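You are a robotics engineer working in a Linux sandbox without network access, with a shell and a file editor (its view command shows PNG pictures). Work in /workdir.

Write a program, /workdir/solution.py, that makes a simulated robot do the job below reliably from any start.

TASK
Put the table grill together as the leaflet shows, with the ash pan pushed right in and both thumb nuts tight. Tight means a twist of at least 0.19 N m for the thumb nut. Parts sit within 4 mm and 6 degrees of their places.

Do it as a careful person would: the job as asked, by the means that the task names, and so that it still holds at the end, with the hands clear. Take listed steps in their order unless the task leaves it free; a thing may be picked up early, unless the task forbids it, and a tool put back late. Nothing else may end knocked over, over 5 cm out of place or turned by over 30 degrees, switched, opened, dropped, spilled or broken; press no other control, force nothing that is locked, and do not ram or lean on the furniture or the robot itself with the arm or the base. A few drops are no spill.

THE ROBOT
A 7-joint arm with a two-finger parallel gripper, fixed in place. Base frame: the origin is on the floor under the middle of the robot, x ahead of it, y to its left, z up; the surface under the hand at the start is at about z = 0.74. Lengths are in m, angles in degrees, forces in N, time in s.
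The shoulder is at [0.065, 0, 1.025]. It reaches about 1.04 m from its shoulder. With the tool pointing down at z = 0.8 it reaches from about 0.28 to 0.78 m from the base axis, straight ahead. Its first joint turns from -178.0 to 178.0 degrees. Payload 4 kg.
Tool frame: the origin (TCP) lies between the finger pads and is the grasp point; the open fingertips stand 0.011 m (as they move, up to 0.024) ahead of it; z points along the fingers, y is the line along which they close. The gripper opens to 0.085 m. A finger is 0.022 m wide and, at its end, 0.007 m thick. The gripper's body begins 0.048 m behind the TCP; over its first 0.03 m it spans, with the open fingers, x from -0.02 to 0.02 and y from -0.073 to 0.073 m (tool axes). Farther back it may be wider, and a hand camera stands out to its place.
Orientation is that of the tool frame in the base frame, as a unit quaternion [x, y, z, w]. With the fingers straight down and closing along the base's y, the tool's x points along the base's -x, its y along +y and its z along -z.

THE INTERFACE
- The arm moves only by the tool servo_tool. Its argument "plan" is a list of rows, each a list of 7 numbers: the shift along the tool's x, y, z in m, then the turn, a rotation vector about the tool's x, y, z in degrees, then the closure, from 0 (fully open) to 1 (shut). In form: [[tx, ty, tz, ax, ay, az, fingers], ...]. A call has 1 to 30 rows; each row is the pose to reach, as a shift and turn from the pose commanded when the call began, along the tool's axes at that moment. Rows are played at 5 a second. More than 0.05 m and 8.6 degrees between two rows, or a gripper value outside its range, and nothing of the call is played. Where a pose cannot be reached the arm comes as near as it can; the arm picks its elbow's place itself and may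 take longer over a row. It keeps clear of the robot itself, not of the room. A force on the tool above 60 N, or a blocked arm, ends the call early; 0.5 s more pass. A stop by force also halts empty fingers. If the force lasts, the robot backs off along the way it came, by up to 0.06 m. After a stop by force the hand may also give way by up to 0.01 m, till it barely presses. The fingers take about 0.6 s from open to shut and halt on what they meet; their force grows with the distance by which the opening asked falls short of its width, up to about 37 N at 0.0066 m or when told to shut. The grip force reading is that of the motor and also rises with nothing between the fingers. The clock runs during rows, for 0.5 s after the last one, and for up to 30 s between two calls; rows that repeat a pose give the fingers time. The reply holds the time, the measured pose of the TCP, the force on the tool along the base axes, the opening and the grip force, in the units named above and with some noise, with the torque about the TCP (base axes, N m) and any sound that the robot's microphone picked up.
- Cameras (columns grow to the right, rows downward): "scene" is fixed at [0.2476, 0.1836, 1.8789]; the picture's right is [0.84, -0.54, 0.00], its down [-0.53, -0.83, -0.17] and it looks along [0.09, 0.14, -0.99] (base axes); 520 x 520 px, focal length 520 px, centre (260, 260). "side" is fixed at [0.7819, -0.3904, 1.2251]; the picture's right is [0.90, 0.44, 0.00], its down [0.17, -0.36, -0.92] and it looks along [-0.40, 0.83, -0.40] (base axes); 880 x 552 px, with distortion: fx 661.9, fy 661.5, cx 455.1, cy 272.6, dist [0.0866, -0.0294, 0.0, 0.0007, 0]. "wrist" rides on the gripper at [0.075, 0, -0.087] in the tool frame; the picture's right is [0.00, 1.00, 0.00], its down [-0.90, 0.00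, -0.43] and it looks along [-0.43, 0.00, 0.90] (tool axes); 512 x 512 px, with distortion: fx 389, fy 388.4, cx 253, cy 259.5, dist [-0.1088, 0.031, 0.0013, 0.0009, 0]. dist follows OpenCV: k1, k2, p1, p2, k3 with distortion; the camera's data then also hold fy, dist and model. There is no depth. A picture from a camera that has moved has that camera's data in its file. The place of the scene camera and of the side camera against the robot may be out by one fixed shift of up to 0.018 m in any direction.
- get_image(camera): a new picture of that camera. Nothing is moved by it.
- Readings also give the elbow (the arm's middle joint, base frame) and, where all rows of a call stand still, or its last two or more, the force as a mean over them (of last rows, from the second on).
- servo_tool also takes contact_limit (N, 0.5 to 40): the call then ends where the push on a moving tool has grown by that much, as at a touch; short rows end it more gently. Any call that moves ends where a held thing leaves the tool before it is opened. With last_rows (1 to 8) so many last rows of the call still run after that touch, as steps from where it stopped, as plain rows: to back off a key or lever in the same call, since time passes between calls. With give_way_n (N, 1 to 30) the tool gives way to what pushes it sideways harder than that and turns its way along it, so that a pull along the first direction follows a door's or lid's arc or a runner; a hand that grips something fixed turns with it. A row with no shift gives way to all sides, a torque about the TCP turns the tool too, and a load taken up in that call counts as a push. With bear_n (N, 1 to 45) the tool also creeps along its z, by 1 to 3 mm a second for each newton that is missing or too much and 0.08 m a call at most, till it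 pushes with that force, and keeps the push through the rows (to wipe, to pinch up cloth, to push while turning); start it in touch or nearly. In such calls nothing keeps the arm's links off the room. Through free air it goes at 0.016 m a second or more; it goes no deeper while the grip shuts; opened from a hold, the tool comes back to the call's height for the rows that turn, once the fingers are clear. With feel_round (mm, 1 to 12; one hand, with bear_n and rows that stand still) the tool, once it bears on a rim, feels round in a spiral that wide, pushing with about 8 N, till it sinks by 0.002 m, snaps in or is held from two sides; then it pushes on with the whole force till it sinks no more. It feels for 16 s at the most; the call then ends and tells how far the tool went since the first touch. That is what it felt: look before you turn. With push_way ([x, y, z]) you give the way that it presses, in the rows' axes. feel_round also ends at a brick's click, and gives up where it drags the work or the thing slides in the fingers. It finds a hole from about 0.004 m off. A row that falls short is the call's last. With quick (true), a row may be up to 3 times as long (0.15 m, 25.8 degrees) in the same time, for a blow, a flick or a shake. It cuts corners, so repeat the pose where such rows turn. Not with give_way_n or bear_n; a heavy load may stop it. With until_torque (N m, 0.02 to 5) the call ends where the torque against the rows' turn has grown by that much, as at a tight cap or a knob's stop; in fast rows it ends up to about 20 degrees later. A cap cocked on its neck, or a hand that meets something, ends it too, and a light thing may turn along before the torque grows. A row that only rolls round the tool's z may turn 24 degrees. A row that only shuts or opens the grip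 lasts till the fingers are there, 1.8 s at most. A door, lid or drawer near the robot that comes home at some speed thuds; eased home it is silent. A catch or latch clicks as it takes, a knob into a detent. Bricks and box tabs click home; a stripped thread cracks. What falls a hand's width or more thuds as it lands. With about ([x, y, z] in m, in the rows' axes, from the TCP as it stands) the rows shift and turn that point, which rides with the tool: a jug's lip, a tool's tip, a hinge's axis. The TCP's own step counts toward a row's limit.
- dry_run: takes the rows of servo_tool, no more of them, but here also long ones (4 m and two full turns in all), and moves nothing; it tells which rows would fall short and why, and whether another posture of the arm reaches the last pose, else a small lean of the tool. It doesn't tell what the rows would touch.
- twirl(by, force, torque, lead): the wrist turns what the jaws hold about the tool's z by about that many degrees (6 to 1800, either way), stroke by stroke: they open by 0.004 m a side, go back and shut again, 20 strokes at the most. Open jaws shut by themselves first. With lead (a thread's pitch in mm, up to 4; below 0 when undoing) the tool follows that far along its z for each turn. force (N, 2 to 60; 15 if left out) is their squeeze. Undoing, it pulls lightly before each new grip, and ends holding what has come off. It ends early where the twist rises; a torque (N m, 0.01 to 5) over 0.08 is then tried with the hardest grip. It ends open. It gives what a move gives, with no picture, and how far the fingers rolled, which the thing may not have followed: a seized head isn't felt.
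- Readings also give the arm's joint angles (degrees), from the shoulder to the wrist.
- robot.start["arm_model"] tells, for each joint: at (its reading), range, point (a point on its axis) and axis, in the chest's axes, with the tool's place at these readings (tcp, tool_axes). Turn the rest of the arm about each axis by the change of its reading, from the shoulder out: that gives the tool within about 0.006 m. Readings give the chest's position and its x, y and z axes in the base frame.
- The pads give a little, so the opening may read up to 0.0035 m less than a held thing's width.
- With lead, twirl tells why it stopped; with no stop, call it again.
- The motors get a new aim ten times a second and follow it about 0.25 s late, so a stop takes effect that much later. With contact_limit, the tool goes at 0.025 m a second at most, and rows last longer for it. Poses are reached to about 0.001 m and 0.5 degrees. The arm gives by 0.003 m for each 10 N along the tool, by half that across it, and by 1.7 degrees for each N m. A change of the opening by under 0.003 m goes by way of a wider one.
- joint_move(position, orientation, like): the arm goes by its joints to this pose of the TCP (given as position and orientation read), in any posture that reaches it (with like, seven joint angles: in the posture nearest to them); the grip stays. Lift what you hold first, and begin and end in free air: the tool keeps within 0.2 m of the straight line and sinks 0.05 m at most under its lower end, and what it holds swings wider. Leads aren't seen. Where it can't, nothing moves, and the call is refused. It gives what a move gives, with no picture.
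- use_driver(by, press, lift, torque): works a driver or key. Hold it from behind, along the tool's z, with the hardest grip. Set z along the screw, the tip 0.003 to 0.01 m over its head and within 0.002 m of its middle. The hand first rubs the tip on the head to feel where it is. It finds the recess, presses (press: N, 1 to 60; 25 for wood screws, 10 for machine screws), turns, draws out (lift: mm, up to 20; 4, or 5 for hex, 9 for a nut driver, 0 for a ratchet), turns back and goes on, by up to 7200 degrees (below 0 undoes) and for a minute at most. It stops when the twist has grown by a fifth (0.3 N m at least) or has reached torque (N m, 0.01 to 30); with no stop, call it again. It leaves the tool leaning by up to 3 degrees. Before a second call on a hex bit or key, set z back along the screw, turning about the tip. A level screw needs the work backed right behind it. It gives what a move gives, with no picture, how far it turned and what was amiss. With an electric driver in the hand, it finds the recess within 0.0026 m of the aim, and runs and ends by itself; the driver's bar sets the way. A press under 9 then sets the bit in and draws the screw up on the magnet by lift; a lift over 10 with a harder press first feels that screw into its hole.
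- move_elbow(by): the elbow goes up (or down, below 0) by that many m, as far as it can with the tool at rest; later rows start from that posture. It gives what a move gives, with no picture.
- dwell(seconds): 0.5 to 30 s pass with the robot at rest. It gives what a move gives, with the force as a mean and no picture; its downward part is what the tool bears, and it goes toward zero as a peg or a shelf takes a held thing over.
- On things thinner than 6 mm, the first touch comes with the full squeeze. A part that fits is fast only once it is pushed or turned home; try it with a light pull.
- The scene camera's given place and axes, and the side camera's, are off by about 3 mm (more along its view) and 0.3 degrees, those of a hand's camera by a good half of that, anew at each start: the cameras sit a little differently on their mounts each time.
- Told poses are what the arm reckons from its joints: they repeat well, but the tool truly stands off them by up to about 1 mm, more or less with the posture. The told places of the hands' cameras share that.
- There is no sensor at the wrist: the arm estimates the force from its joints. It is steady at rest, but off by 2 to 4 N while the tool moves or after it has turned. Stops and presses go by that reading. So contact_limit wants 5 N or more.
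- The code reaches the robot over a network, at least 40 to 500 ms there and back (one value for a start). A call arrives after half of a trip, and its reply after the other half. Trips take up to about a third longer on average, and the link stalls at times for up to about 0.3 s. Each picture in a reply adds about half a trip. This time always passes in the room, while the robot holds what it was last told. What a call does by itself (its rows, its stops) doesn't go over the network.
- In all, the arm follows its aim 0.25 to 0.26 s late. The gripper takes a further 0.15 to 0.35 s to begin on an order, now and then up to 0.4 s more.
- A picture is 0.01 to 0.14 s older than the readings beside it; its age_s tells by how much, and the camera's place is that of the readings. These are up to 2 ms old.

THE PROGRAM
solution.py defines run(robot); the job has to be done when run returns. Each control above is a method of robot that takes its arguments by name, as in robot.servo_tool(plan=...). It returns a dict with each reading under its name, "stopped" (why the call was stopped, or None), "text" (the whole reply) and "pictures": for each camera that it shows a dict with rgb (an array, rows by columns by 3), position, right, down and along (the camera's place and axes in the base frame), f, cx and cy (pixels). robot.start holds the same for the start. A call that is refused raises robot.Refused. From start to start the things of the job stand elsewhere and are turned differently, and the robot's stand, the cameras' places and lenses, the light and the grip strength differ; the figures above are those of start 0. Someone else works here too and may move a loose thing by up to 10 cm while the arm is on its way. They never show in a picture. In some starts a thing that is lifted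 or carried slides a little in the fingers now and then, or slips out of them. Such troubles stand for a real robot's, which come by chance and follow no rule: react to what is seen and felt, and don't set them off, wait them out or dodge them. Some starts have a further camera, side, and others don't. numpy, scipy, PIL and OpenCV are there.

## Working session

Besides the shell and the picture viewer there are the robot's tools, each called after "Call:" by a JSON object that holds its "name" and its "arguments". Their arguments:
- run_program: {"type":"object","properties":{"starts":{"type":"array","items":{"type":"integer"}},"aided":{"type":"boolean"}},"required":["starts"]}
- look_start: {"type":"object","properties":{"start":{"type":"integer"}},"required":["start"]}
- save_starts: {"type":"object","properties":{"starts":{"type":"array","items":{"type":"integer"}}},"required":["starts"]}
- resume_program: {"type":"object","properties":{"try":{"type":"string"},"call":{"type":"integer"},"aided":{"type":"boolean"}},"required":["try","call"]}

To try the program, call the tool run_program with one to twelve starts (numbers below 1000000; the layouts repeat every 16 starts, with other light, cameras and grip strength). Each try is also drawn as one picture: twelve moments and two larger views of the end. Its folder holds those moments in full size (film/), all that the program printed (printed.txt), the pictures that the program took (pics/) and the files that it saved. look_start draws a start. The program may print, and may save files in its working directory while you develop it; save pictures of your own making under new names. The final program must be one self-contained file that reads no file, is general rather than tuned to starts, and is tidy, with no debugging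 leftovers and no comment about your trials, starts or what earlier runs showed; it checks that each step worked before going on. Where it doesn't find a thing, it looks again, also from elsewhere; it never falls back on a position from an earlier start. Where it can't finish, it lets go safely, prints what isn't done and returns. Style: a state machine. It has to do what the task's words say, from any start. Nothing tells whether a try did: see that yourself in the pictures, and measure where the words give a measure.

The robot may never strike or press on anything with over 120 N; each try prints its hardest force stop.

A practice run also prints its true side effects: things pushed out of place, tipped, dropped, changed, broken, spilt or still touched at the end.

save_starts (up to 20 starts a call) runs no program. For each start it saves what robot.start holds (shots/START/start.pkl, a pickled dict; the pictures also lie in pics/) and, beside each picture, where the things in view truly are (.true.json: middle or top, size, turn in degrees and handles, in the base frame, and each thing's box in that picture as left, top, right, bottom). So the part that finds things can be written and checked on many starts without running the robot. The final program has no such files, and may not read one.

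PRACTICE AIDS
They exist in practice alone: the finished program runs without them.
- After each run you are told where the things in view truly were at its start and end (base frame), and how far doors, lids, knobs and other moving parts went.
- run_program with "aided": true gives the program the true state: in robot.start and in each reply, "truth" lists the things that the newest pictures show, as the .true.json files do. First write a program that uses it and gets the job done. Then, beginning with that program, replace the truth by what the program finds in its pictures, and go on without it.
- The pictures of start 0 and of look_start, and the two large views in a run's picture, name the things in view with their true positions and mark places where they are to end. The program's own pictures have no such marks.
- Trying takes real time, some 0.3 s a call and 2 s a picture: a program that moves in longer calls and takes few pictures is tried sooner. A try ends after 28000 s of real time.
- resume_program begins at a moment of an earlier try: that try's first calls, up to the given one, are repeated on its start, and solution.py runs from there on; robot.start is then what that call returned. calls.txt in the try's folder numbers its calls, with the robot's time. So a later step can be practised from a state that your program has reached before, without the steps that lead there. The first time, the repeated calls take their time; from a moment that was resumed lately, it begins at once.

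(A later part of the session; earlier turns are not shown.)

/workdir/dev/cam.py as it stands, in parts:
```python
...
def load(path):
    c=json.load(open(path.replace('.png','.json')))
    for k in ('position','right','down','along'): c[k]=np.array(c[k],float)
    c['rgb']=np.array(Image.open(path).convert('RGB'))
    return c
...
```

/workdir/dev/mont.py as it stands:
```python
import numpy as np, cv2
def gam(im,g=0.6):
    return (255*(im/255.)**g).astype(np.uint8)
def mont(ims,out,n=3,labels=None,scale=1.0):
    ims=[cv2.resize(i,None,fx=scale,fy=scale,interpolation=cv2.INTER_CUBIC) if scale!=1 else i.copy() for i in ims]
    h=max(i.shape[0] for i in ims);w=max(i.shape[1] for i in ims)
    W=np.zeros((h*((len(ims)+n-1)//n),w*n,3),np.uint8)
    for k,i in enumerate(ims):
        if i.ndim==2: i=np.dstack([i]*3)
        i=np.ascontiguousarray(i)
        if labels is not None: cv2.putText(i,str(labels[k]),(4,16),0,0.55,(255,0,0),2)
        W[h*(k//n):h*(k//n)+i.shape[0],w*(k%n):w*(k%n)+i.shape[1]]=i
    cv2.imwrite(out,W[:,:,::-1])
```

View /tmp/m0.png

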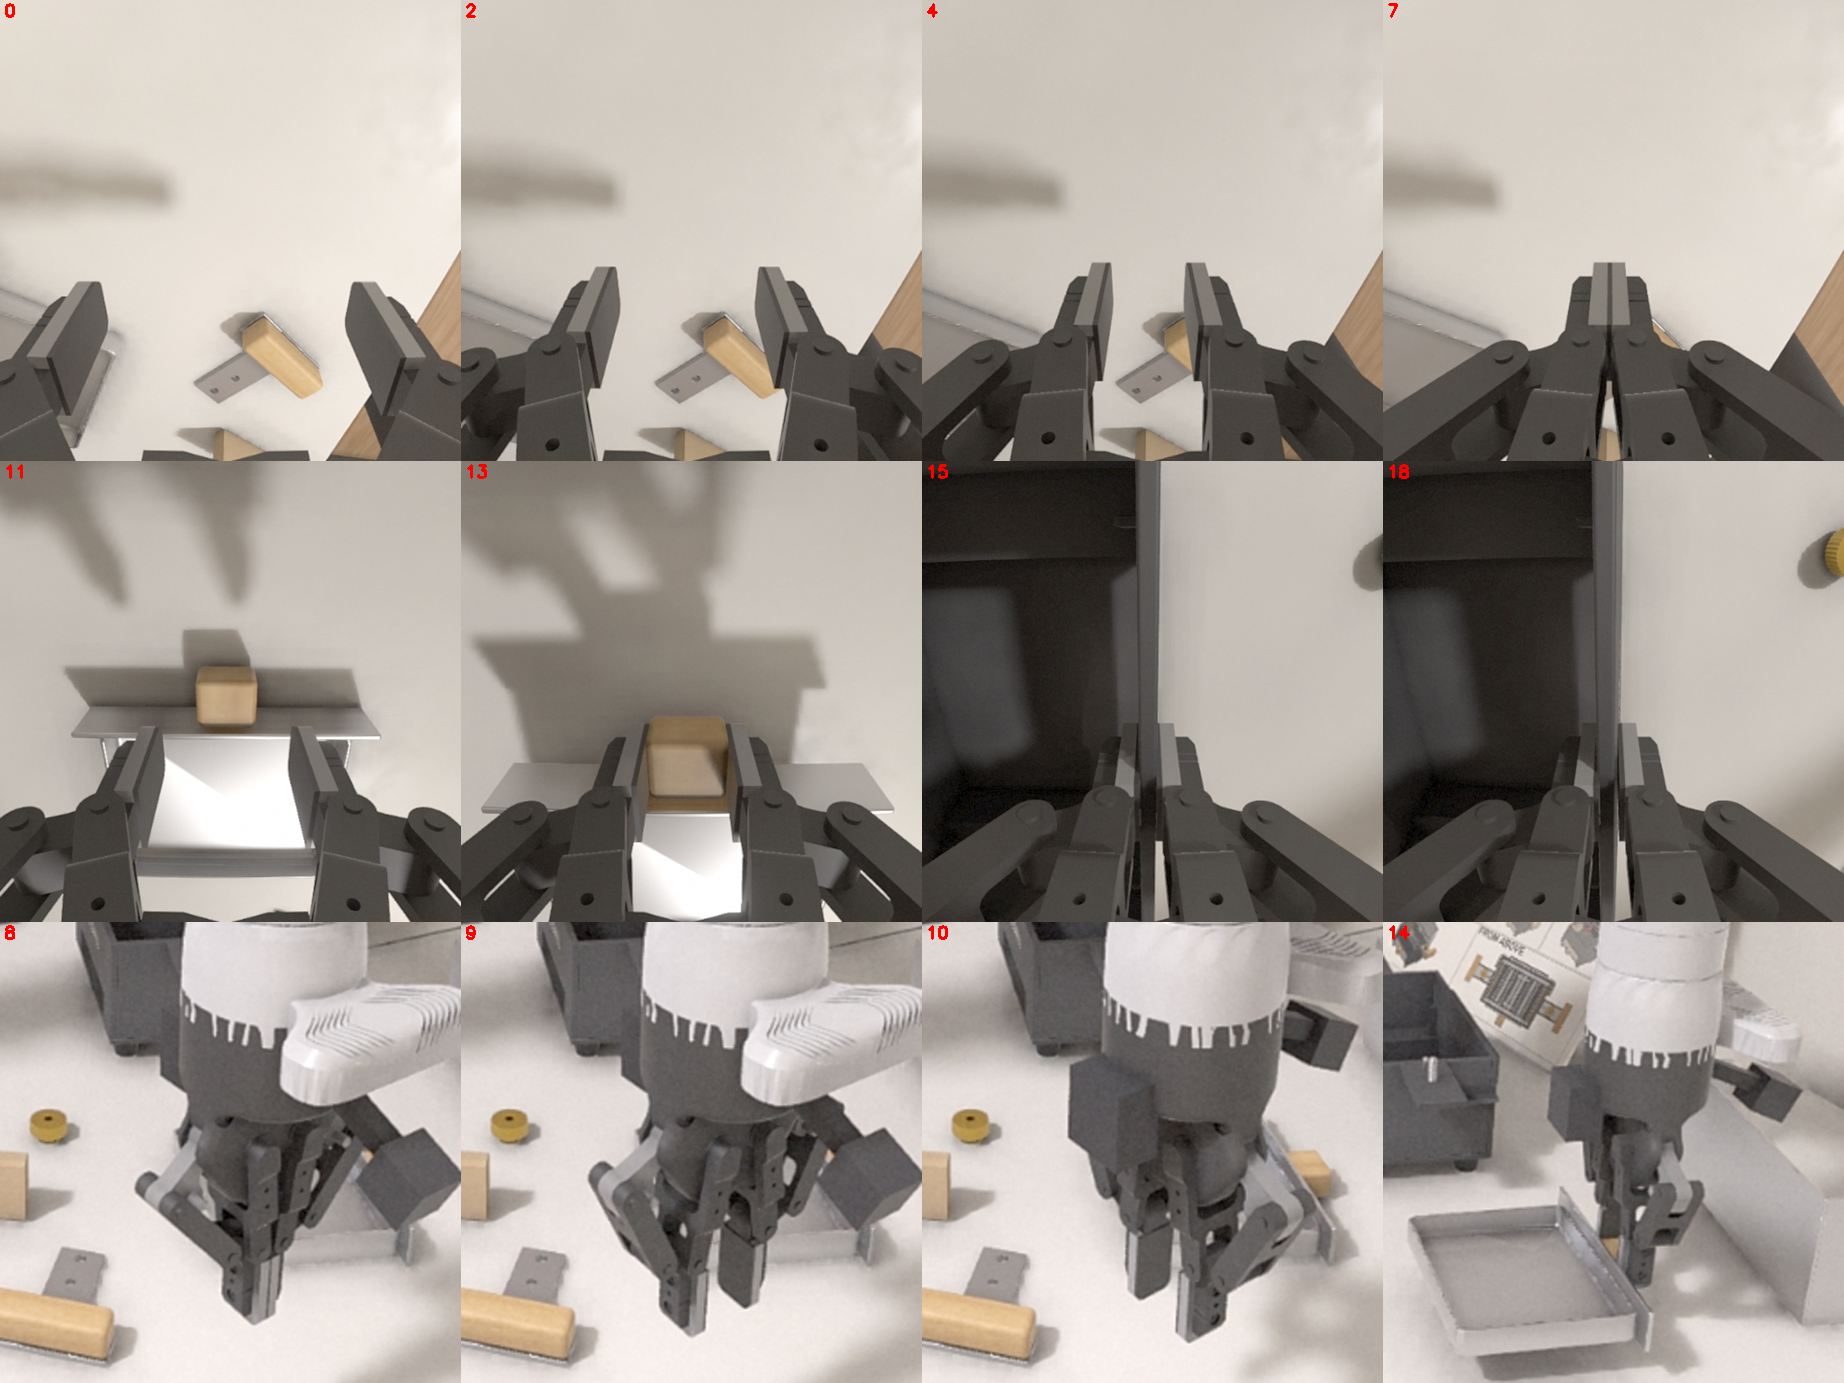

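```bash
cd /workdir
mkdir -p dev/src && cat > dev/src/a_geometry.py <<'E'
"""Puts the table grill together in the leaflet's order.

Every part is found by matching its shape to pictures of the hand camera, is
measured again in the fingers, set in place under a force guard and looked at
afterwards. Lengths are in metres, except in the part drawings (millimetres).
"""
import itertools

import cv2
import numpy as np
from scipy.spatial.transform import Rotation

MM = 0.001
TABLE = 0.74
inv = np.linalg.inv
norm = np.linalg.norm


class Trouble(Exception):
    """A step did not go as planned."""


# ---------------------------------------------------------------- poses (4 x 4)

def frame(rotation=np.eye(3), position=(0, 0, 0)):
    pose = np.eye(4)
    pose[:3, :3], pose[:3, 3] = rotation, position
    return pose


def shift(x=0.0, y=0.0, z=0.0):
    return frame(position=(x, y, z))


def turn(axis, degrees):
    return frame(Rotation.from_euler(axis, degrees, degrees=True).as_matrix())


def twist(step):
    """The pose for a shift and a rotation vector (radians)."""
    return frame(Rotation.from_rotvec(step[3:]).as_matrix(), step[:3])


def untwist(pose):
    return np.r_[pose[:3, 3], Rotation.from_matrix(pose[:3, :3]).as_rotvec()]


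def on_table(x, y, yaw):
    return shift(x, y, TABLE) @ turn("z", yaw)


def pointing_down(yaw=0.0):
    """The tool straight down, its x (the camera's side) turned by yaw."""
    return turn("z", yaw) @ turn("x", 180)


def raised(pose, height):
    return shift(z=height) @ pose


def moved(pose, points):
    return np.asarray(points) @ pose[:3, :3].T + pose[:3, 3]


def yaw_of(pose):
    return np.degrees(np.arctan2(pose[1, 0], pose[0, 0]))


def wrap(degrees):
    return (degrees + 180) % 360 - 180


def unit(vectors):
    return vectors / np.maximum(norm(vectors, axis=-1, keepdims=True), 1e-12)


def heading(degrees):
    return np.array([np.cos(np.radians(degrees)), np.sin(np.radians(degrees)), 0.0])


def apart(first, second):
    """The distance and the angle (degrees) between two poses."""
    step = untwist(inv(first) @ second)
    return norm(step[:3]), np.degrees(norm(step[3:]))


def between(first, second, share):
    return first @ twist(share * untwist(inv(first) @ second))
E
cat > dev/src/d_arm.py <<'E'
# ---------------------------------------------------------------------- the arm

SHOULDER = np.array([0.065, 0.0, 1.025])
UPPER_ARM, FOREARM, HAND = 0.4208, 0.3143, 0.3095
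FULL_OPENING = 0.0853
LONGEST_REACH = 0.722


def wrist_of(pose):
    """The wrist's centre, counted from the shoulder."""
    return pose[..., :3, 3] - HAND * pose[..., :3, 2] - SHOULDER


def bearing(point):
    return np.degrees(np.arctan2(point[1] - SHOULDER[1], point[0] - SHOULDER[0]))


def radius(point):
    return norm(point[:2] - SHOULDER[:2])


def posture(pose):
    """Reach, wrist bend and wrist roll (degrees) of tool poses, elbow upright."""
    wrist = wrist_of(pose)
    reach = norm(wrist, axis=-1)
    line = unit(wrist)
    rise = unit(np.array([0, 0, 1.0]) - line * line[..., 2:])
    foot = (UPPER_ARM ** 2 - FOREARM ** 2 + reach ** 2) / (2 * reach)
    height = np.sqrt(np.maximum(UPPER_ARM ** 2 - foot ** 2, 0))
    forearm = unit(wrist - line * foot[..., None] - rise * height[..., None])
    bend = np.arccos(np.clip((forearm * pose[..., :3, 2]).sum(-1), -1, 1))
    roll = np.arctan2(-(forearm * pose[..., :3, 1]).sum(-1) * -1,
                      (forearm * pose[..., :3, 0]).sum(-1))
    return reach, np.degrees(bend), np.degrees(roll)


def strain(pose):
    """0 for poses that the arm takes with ease, 1 at the end of its range."""
    reach, bend, roll = posture(pose)
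    return np.maximum.reduce([(reach - 0.66) / (LONGEST_REACH - 0.66), (0.36 - reach) / 0.08,
                              (bend - 100) / 12, (30 - bend) / 18,
                              (np.abs(roll) - 140) / 28, np.zeros_like(reach)])


def yaw_and_lean(pose):
    """Splits the tool's orientation into a turn about the vertical and a lean."""
    axis = np.cross([0, 0, -1.0], pose[:3, 2])
    lean = unit(axis) * np.arctan2(norm(axis), -pose[2, 2])
    return yaw_of(frame(Rotation.from_rotvec(-lean).as_matrix()) @ pose), lean


def within_reach(pose):
    """The pose, drawn towards the shoulder if the arm is too short for it."""
    wrist = wrist_of(pose)
    room = np.sqrt(max(LONGEST_REACH ** 2 - wrist[2] ** 2, 0))
    excess = max(norm(wrist[:2]) - room, 0)
    return shift(*(-excess * unit(wrist[:2]))) @ pose


def straight(start, goal):
    return [between(start, goal, share) for share in np.linspace(0, 1, 9)]


def swing(start, goal, roll, widest):
    """A way round the shoulder that does not wind the wrist past its stop."""
    ends = []
    for pose in (start, goal):
        yaw, lean = yaw_and_lean(pose)
        place = pose[:3, 3]
        wrist = bearing(wrist_of(pose) + SHOULDER)
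        ends.append(np.r_[bearing(place), radius(place), place[2], wrist + wrap(yaw - wrist), lean])
    ends[0][3] += 360 * round((roll - ends[0][3] + ends[0][0]) / 360)
    way = []
    for share in np.linspace(0, 1, 25):
        angle, out, height, yaw, *lean = ends[0] + share * (ends[1] - ends[0])
        out -= max(out - widest, 0) * min(1, 4 * share, 4 * (1 - share))
        place = np.r_[SHOULDER[:2] + out * heading(angle)[:2], height]
        pose = frame(Rotation.from_rotvec(lean).as_matrix(), place) @ pointing_down(yaw)
        way.append(within_reach(pose))
    return way


def paced(way, step, angle):
    """Rows along a way, at most step and angle apart, eased at both ends."""
    gaps = np.array([apart(a, b) for a, b in zip(way, way[1:])])
    marks = np.r_[0, np.cumsum(np.maximum(gaps[:, 0] / step, gaps[:, 1] / angle) + 1e-9)]
    for count in itertools.count(1):
        pace = np.minimum(1, 0.4 * np.minimum(np.arange(count) + 1, count - np.arange(count)))
        if pace.sum() >= marks[-1]:
            break
    places = np.interp(np.cumsum(pace) / pace.sum() * marks[-1], marks, np.arange(len(way)))
    return [between(way[k], way[k + 1], place - k)
            for place, k in zip(places, np.minimum(places.astype(int), len(way) - 2))]


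class Arm:
    """Moves the tool in base coordinates and keeps the latest readings."""

    def __init__(self, robot):
        self.robot = robot
        self.closure = 0.0
        self.note(robot.start)

    def note(self, reply):
        self.pose = frame(Rotation.from_quat(reply["orientation"]).as_matrix(), reply["position"])
        self.width = reply["width"]
        self.force = np.array(reply["wrist_force"])
        self.roll = reply["joint angles"][6]
        self.stopped = reply["stopped"]
        return reply

    def row(self, pose):
        step = untwist(inv(self.pose) @ pose)
        return [float(value) for value in (*step[:3], *np.degrees(step[3:]), self.closure)]

    def play(self, poses, **options):
        """Runs through the poses; tells whether it got to the end."""
        for first in range(0, len(poses), 30):
            plan = [self.row(pose) for pose in poses[first:first + 30]]
            self.note(self.robot.servo_tool(plan=plan, **options))
            if self.stopped:
                return False
        return True

    def follow(self, legs, step=0.04, angle=7.5):
        rows = [pose for way in legs for pose in paced(way, step, angle)]
        if not self.play(rows + rows[-1:]):
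            raise Trouble(f"the arm was stopped: {self.stopped}")

    def go(self, goal, step=0.03, angle=6.0):
        self.follow([straight(self.pose, goal)], step, angle)

    def settle(self, goal, tolerance=0.5 * MM):
        """Takes out what is left between the tool and a pose in free air."""
        for _ in range(3):
            distance, angle = apart(self.pose, goal)
            if distance < tolerance and angle < 0.35:
                return
            self.go(goal, 0.015, 3.0)
        if apart(self.pose, goal)[0] > 4 * MM:
            raise Trouble("the arm does not reach its pose")

    def feel(self, goal, limit=6.0, step=2.5 * MM):
        """Moves slowly until a touch; tells whether the way was free."""
        distance, angle = apart(self.pose, goal)
        count = int(np.ceil(max(distance / step, angle / 2, 1)))
        rows = [between(self.pose, goal, k / count) for k in range(1, count + 1)]
        return self.play(rows, contact_limit=limit)

    def open_to(self, width):
        self.closure = float(np.clip(1 - width / FULL_OPENING, 0, 1))
        self.play([self.pose])

    def rest(self):
        """The mean force on the tool at rest."""
        self.note(self.robot.dwell(seconds=0.5))
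        return self.force
E
cat > dev/build.py <<'E'
import sys,glob
parts=[open(f).read().strip('\n') for f in sorted(glob.glob('/workdir/dev/src/*.py'))]+[open(f).read() for f in sys.argv[1:]]
open('/workdir/solution.py','w').write('\n\n\n'.join(parts)+'\n')
E
cat > dev/x_survey.py <<'E'
import pickle
def run(robot):
    A=Arm(robot); log=[]; truth={}
    def pic(cam='wrist'):
        r=robot.get_image(camera=cam); p=dict(r['pictures'][cam]); p.update(tool=A.pose,width=A.width,cam=cam,truth=r.get('truth')); log.append(p); return p
    def view(az): return shift(*(SHOULDER+0.54*heading(az))[:2],1.15)@pointing_down(az+90)
    def table(p):
        im=p['rgb'][20:300,60:450].astype(float)+1
        return float(((im[...,0]/im[...,2]<1.6)&(im.sum(2)>250)).mean())
    a0=bearing(A.pose[:3,3])+10
    for sgn in (1,-1):
        az=a0 if sgn>0 else a0-21
        while -80<az<140:
            A.follow([swing(A.pose,view(az),A.roll,1)])
            p=pic(); t=table(p); print(round(az),round(t,2),np.round(posture(A.pose),2),A.roll,np.round(apart(A.pose,view(az)),4))
            if t<0.25 and (sgn<0 or len(log)>0): break
            az+=21*sgn
    pic('scene')
    r=robot.dry_run(plan=[[0,0,0.1,0,0,0,0],[0,0,-0.5,0,0,0,0]]); print({k:v for k,v in r.items() if k!='truth'})
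    r=robot.dry_run(plan=[[0,0,0.1,0,0,0,0]]); print({k:v for k,v in r.items() if k!='truth'})
    pickle.dump(log,open('log.pkl','wb'))
E
python3 dev/build.py dev/x_survey.py && python3 - <<'E'
exec(open('/workdir/solution.py').read())
import pickle
for s in (0,1,5,6,14):
    d=pickle.load(open(f'/workdir/shots/{s}/start.pkl','rb'))
    P=frame(Rotation.from_quat(d['orientation']).as_matrix(),d['position']); print(np.round(posture(P),2),d['joint angles'])
E
```

```text
[ 0.55 75.89 91.98] [86.0, 20.6, -1.7, 83.3, 0.6, 76.0, 92.3]
[  0.53  85.17 105.42] [73.2, 5.7, -0.3, 89.0, -0.1, 85.3, 106.4]
[  0.54  73.82 156.79] [-4.0, 26.8, -41.8, 83.5, 18.0, 76.6, 141.0]
[   0.53   79.65 -163.17] [-1.3, 12.7, 19.5, 88.0, -4.4, 80.1, -158.6]
[ 0.56 88.39 80.61] [97.8, 9.1, -0.8, 82.4, 0.2, 88.4, 81.4]
```

```bash
cd /workdir && sed -i 's/np.arctan2(-(forearm \* pose\[..., :3, 1\]).sum(-1) \* -1,/np.arctan2((forearm * pose[..., :3, 1]).sum(-1),/' dev/src/d_arm.py && python3 dev/build.py dev/x_survey.py; grep -n "roll = np" -A1 solution.py
```

```text
122:    roll = np.arctan2((forearm * pose[..., :3, 1]).sum(-1),
123-                      (forearm * pose[..., :3, 0]).sum(-1))
```

Call:
{"name": "run_program", "arguments": {"starts": [16,17,18,20], "aided": true}}

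```text
start 16: the program ran to its end; ended at 31 s after 23 calls; force stops 0; side effects: none; picture: runs/005_start16/film.png
truly, at the start (base frame, m): grill fire box middle [0.439, 0.482, 0.801], turned -57.0 degrees; ash pan middle [0.621, 0.26, 0.754], turned 125.0 degrees; coal grate middle [0.156, 0.596, 0.753], turned -46.0 degrees; cooking grid middle [0.211, 0.744, 0.754], turned -36.0 degrees; wind shield middle [0.738, 0.431, 0.787], turned 121.0 degrees; fire brick middle [0.015, 0.653, 0.763], turned 148.0 degrees; grill handle middle [0.085, 0.501, 0.752], turned 117.0 degrees; fire brick middle [0.42, 0.148, 0.763], turned -72.0 degrees; grill handle middle [0.526, 0.104, 0.752], turned -79.0 degrees; thumb nut middle [0.318, 0.319, 0.748], turned -144.0 degrees; thumb nut middle [0.442, 0.25, 0.748], turned -139.0 degrees
truly, at the end (base frame, m): grill fire box middle [0.439, 0.482, 0.801], turned -57.0 degrees; ash pan middle [0.621, 0.26, 0.754], turned 125.0 degrees; coal grate middle [0.156, 0.596, 0.753], turned -46.0 degrees; cooking grid middle [0.211, 0.744, 0.754], turned -36.0 degrees; wind shield middle [0.738, 0.431, 0.787], turned 121.0 degrees; fire brick middle [0.015, 0.653, 0.763], turned 148.0 degrees; grill handle middle [0.085, 0.501, 0.752], turned 117.0 degrees; fire brick middle [0.42, 0.148, 0.763], turned -72.0 degrees; grill handle middle [0.526, 0.104, 0.752], turned -79.0 degrees; thumb nut middle [0.318, 0.319, 0.748], turned -144.0 degrees; thumb nut middle [0.442, 0.25, 0.748], turned -139.0 degrees
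101 0.61 [  0.69 106.16  89.69] 89.6 [0.0004 0.3227]
122 0.32 [  0.69 106.15  89.9 ] 75.8 [0.001  0.1437]
80 0.83 [  0.69 105.98  90.24] 78.2 [0.0023 0.3401]
59 0.77 [  0.69 106.85  89.99] 79.4 [0.0008 0.3244]
38 0.82 [  0.69 106.11  89.83] 80.4 [0.0007 0.3544]
17 0.93 [  0.69 106.06  90.45] 81.1 [4.000e-04 4.449e-01]
-4 0.8 [  0.69 106.32  89.98] 81.9 [0.0009 0.253 ]
-25 0.4 [  0.69 106.19  89.77] 83.0 [0.0018 0.292 ]
-46 0.34 [  0.69 106.15  89.85] 83.6 [0.0004 0.1831]
-67 0.39 [  0.69 105.85  90.38] 85.3 [0.0008 0.3901]
{'stopped': None, 'text': 'would fall short: row 2 (row 2: joint 6 at its end (1 is at the shoulder); short by 0.448 m and 2.0 degrees; no clear posture reaches the last pose from here)', 'would fall short': 'row 2 (row 2: joint 6 at its end (1 is at the shoulder); short by 0.448 m and 2.0 degrees; no clear posture reaches the last pose from here)', 'pictures': {}}
{'stopped': None, 'text': 'every row is in reach', 'every row is in reach': '', 'pictures': {}}

start 17: the program ran to its end; ended at 27 s after 23 calls; force stops 0; side effects: none; picture: runs/005_start17/film.png
truly, at the start (base frame, m): grill fire box middle [0.487, 0.541, 0.801], turned 131.0 degrees; ash pan middle [0.656, 0.265, 0.754], turned -41.0 degrees; coal grate middle [0.381, 0.335, 0.753], turned -170.0 degrees; cooking grid middle [0.242, 0.782, 0.754], turned -50.0 degrees; wind shield middle [0.777, 0.157, 0.787], turned 69.0 degrees; fire brick middle [0.139, 0.65, 0.763], turned -48.0 degrees; grill handle middle [0.071, 0.713, 0.752], turned 175.0 degrees; fire brick middle [0.59, 0.099, 0.763], turned 96.0 degrees; grill handle middle [0.482, 0.183, 0.752], turned -53.0 degrees; thumb nut middle [0.182, 0.505, 0.748], turned -163.0 degrees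; thumb nut middle [0.499, 0.283, 0.748], turned 160.0 degrees
truly, at the end (base frame, m): grill fire box middle [0.487, 0.541, 0.801], turned 131.0 degrees; ash pan middle [0.656, 0.265, 0.754], turned -41.0 degrees; coal grate middle [0.381, 0.335, 0.753], turned -170.0 degrees; cooking grid middle [0.242, 0.782, 0.754], turned -50.0 degrees; wind shield middle [0.777, 0.157, 0.787], turned 69.0 degrees; fire brick middle [0.139, 0.65, 0.763], turned -48.0 degrees; grill handle middle [0.071, 0.713, 0.752], turned 175.0 degrees; fire brick middle [0.59, 0.099, 0.763], turned 96.0 degrees; grill handle middle [0.482, 0.183, 0.752], turned -53.0 degrees; thumb nut middle [0.182, 0.505, 0.748], turned -163.0 degrees; thumb nut middle [0.499, 0.283, 0.748], turned 160.0 degrees
85 0.78 [  0.69 105.75  90.27] 90.8 [0.0008 0.333 ]
106 0.44 [  0.69 106.63  90.04] 86.3 [0.0017 0.1181]
127 0.24 [  0.69 106.36  89.6 ] 72.6 [0.0011 0.2942]
64 0.73 [  0.69 105.98  90.12] 75.8 [0.002  0.1537]
43 0.72 [  0.69 106.97  89.8 ] 76.2 [0.0009 0.5301]
22 0.94 [  0.69 105.86  90.29] 77.6 [0.0006 0.4223]
1 0.86 [  0.69 105.75  89.91] 77.6 [0.0017 0.3077]
-20 0.53 [  0.69 106.21  89.75] 78.0 [0.001  0.1999]
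-41 0.47 [  0.69 106.31  90.09] 79.5 [0.0007 0.0753]
-62 0.5 [  0.69 106.31  90.4 ] 80.2 [0.0011 0.3907]
{'stopped': None, 'text': 'would fall short: row 2 (row 2: joint 6 at its end (1 is at the shoulder); short by 0.46 m and 0.0 degrees; no clear posture reaches the last pose from here)', 'would fall short': 'row 2 (row 2: joint 6 at its end (1 is at the shoulder); short by 0.46 m and 0.0 degrees; no clear posture reaches the last pose from here)', 'pictures': {}}
{'stopped': None, 'text': 'every row is in reach', 'every row is in reach': '', 'pictures': {}}

start 18: the program ran to its end; ended at 33 s after 25 calls; force stops 0; side effects: none; picture: runs/005_start18/film.png
truly, at the start (base frame, m): grill fire box middle [0.407, 0.536, 0.801], turned 132.0 degrees; ash pan middle [0.539, 0.303, 0.754], turned 45.0 degrees; coal grate middle [0.128, 0.644, 0.753], turned -45.0 degrees; cooking grid middle [0.158, 0.828, 0.754], turned 124.0 degrees; wind shield middle [0.717, 0.073, 0.787], turned 126.0 degrees; fire brick middle [-0.027, 0.788, 0.763], turned -149.0 degrees; grill handle middle [0.082, 0.516, 0.752], turned 118.0 degrees; fire brick middle [0.455, 0.117, 0.763], turned 177.0 degrees; grill handle middle [0.34, 0.374, 0.752], turned 73.0 degrees; thumb nut middle [0.275, 0.514, 0.748], turned 126.0 degrees; thumb nut middle [0.423, 0.261, 0.748], turned -80.0 degrees
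truly, at the end (base frame, m): grill fire box middle [0.407, 0.536, 0.801], turned 132.0 degrees; ash pan middle [0.539, 0.303, 0.754], turned 45.0 degrees; coal grate middle [0.128, 0.644, 0.753], turned -45.0 degrees; cooking grid middle [0.158, 0.828, 0.754], turned 124.0 degrees; wind shield middle [0.717, 0.073, 0.787], turned 126.0 degrees; fire brick middle [-0.027, 0.788, 0.763], turned -149.0 degrees; grill handle middle [0.082, 0.516, 0.752], turned 118.0 degrees; fire brick middle [0.455, 0.117, 0.763], turned 177.0 degrees; grill handle middle [0.34, 0.374, 0.752], turned 73.0 degrees; thumb nut middle [0.275, 0.514, 0.748], turned 126.0 degrees; thumb nut middle [0.423, 0.261, 0.748], turned -80.0 degrees
54 0.7 [  0.69 105.86  89.87] 91.6 [2.000e-04 2.639e-01]
75 0.72 [  0.69 106.36  90.06] 90.5 [0.0009 0.2301]
96 0.6 [  0.69 106.5   89.82] 89.3 [0.0007 0.2809]
117 0.34 [  0.69 106.1   90.2 ] 79.5 [0.0007 0.278 ]
138 0.17 [  0.69 105.8   90.05] 68.0 [0.0006 0.2622]
33 0.96 [  0.69 105.58  90.15] 72.4 [0.0015 0.3252]
12 0.93 [  0.69 106.5   90.09] 72.9 [0.0007 0.3536]
-9 0.69 [  0.69 106.29  90.09] 73.4 [0.0017 0.1769]
-30 0.35 [  0.69 106.18  89.91] 73.4 [0.0012 0.1002]
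-51 0.37 [  0.69 105.98  90.1 ] 73.8 [0.0012 0.0533]
-72 0.24 [  0.69 106.02  89.68] 73.9 [0.0014 0.3321]
{'stopped': None, 'text': 'would fall short: row 2 (row 2: joint 6 at its end (1 is at the shoulder); short by 0.464 m and 0.0 degrees; no clear posture reaches the last pose from here)', 'would fall short': 'row 2 (row 2: joint 6 at its end (1 is at the shoulder); short by 0.464 m and 0.0 degrees; no clear posture reaches the last pose from here)', 'pictures': {}}
{'stopped': None, 'text': 'every row is in reach', 'every row is in reach': '', 'pictures': {}}

start 20: the program ran to its end; ended at 39 s after 23 calls; force stops 0; side effects: none; picture: runs/005_start20/film.png
truly, at the start (base frame, m): grill fire box middle [0.69, 0.093, 0.801], turned 101.0 degrees; ash pan middle [0.572, -0.204, 0.754], turned -77.0 degrees; coal grate middle [0.479, 0.517, 0.753], turned 33.0 degrees; cooking grid middle [0.715, 0.433, 0.754], turned -106.0 degrees; wind shield middle [0.884, -0.125, 0.787], turned 95.0 degrees; fire brick middle [0.436, 0.239, 0.763], turned 68.0 degrees; grill handle middle [0.417, 0.333, 0.752], turned -155.0 degrees; fire brick middle [0.619, -0.404, 0.763], turned 93.0 degrees; grill handle middle [0.423, -0.294, 0.752], turned -101.0 degrees; thumb nut middle [0.445, 0.101, 0.748], turned -4.0 degrees; thumb nut middle [0.471, -0.034, 0.748], turned 71.0 degrees
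truly, at the end (base frame, m): grill fire box middle [0.69, 0.093, 0.801], turned 101.0 degrees; ash pan middle [0.572, -0.204, 0.754], turned -77.0 degrees; coal grate middle [0.479, 0.517, 0.753], turned 33.0 degrees; cooking grid middle [0.715, 0.433, 0.754], turned -106.0 degrees; wind shield middle [0.884, -0.125, 0.787], turned 95.0 degrees; fire brick middle [0.436, 0.239, 0.763], turned 68.0 degrees; grill handle middle [0.417, 0.333, 0.752], turned -155.0 degrees; fire brick middle [0.619, -0.404, 0.763], turned 93.0 degrees; grill handle middle [0.423, -0.294, 0.752], turned -101.0 degrees; thumb nut middle [0.445, 0.101, 0.748], turned -4.0 degrees; thumb nut middle [0.471, -0.034, 0.748], turned 71.0 degrees
-6 0.84 [  0.69 106.01  89.73] 85.8 [2.000e-04 2.945e-01]
15 0.73 [  0.69 106.31  89.65] 84.7 [0.0009 0.3356]
36 0.83 [  0.69 106.44  90.51] 84.4 [0.0017 0.5752]
57 0.58 [  0.69 106.27  89.64] 82.6 [0.0013 0.3962]
78 0.3 [  0.69 105.78  90.29] 82.0 [0.0012 0.3823]
99 0.21 [  0.69 105.7   89.72] 80.4 [0.0008 0.4994]
-27 0.93 [  0.69 106.78  90.11] 87.5 [0.0013 0.3493]
-48 0.8 [  0.69 105.59  89.81] 88.4 [0.0012 0.4303]
-69 0.39 [  0.69 106.33  90.28] 90.1 [0.0015 0.4031]
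{'stopped': None, 'text': 'would fall short: row 2 (row 2: joint 6 at its end (1 is at the shoulder); short by 0.451 m and 1.0 degrees; no clear posture reaches the last pose from here)', 'would fall short': 'row 2 (row 2: joint 6 at its end (1 is at the shoulder); short by 0.451 m and 1.0 degrees; no clear posture reaches the last pose from here)', 'pictures': {}}
{'stopped': None, 'text': 'every row is in reach', 'every row is in reach': '', 'pictures': {}}
```

```bash
cd /workdir; ls runs; cut -c1-400 runs/*start20/printed.txt
```

```text
002_start0
003_start0
004_start0
005_start16
005_start17
005_start18
005_start20
-6 0.84 [  0.69 106.01  89.73] 85.8 [2.000e-04 2.945e-01]
15 0.73 [  0.69 106.31  89.65] 84.7 [0.0009 0.3356]
36 0.83 [  0.69 106.44  90.51] 84.4 [0.0017 0.5752]
57 0.58 [  0.69 106.27  89.64] 82.6 [0.0013 0.3962]
78 0.3 [  0.69 105.78  90.29] 82.0 [0.0012 0.3823]
99 0.21 [  0.69 105.7   89.72] 80.4 [0.0008 0.4994]
-27 0.93 [  0.69 106.78  90.11] 87.5 [0.0013 0.3493]
-48 0.8 [  0.69 105.59  89.81] 88.4 [0.0012 0.4303]
-69 0.39 [  0.69 106.33  90.28] 90.1 [0.0015 0.4031]
{'stopped': None, 'text': 'would fall short: row 2 (row 2: joint 6 at its end (1 is at the shoulder); short by 0.451 m and 1.0 degrees; no clear posture reaches the last pose from here)', 'would fall short': 'row 2 (row 2: joint 6 at its end (1 is at the shoulder); short by 0.451 m and 1.0 degrees; no clear posture reaches the last pose from here)', 'pictures': {}}
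{'stopped': None, 'text': 'every row is in reach', 'every row is in reach': '', 'pictures': {}}
```

```bash
cd /workdir && sed -i '/dry_run/d; s/; print(round(az).*$//' dev/x_survey.py && sed -i 's/if t<0.25 and/if t<0.4 and/' dev/x_survey.py && python3 dev/build.py dev/x_survey.py; python3 -c "
import sys,pickle,glob; sys.path.insert(0,'dev')
from mont import *
L=pickle.load(open('runs/005_start17/log.pkl','rb'))
L2=pickle.load(open('runs/005_start20/log.pkl','rb'))
mont([p['rgb'] for p in L[:10]]+[p['rgb'] for p in L2[:5]],'/tmp/m0.png',5,None,0.72)
"
```

```text
(no output)
```

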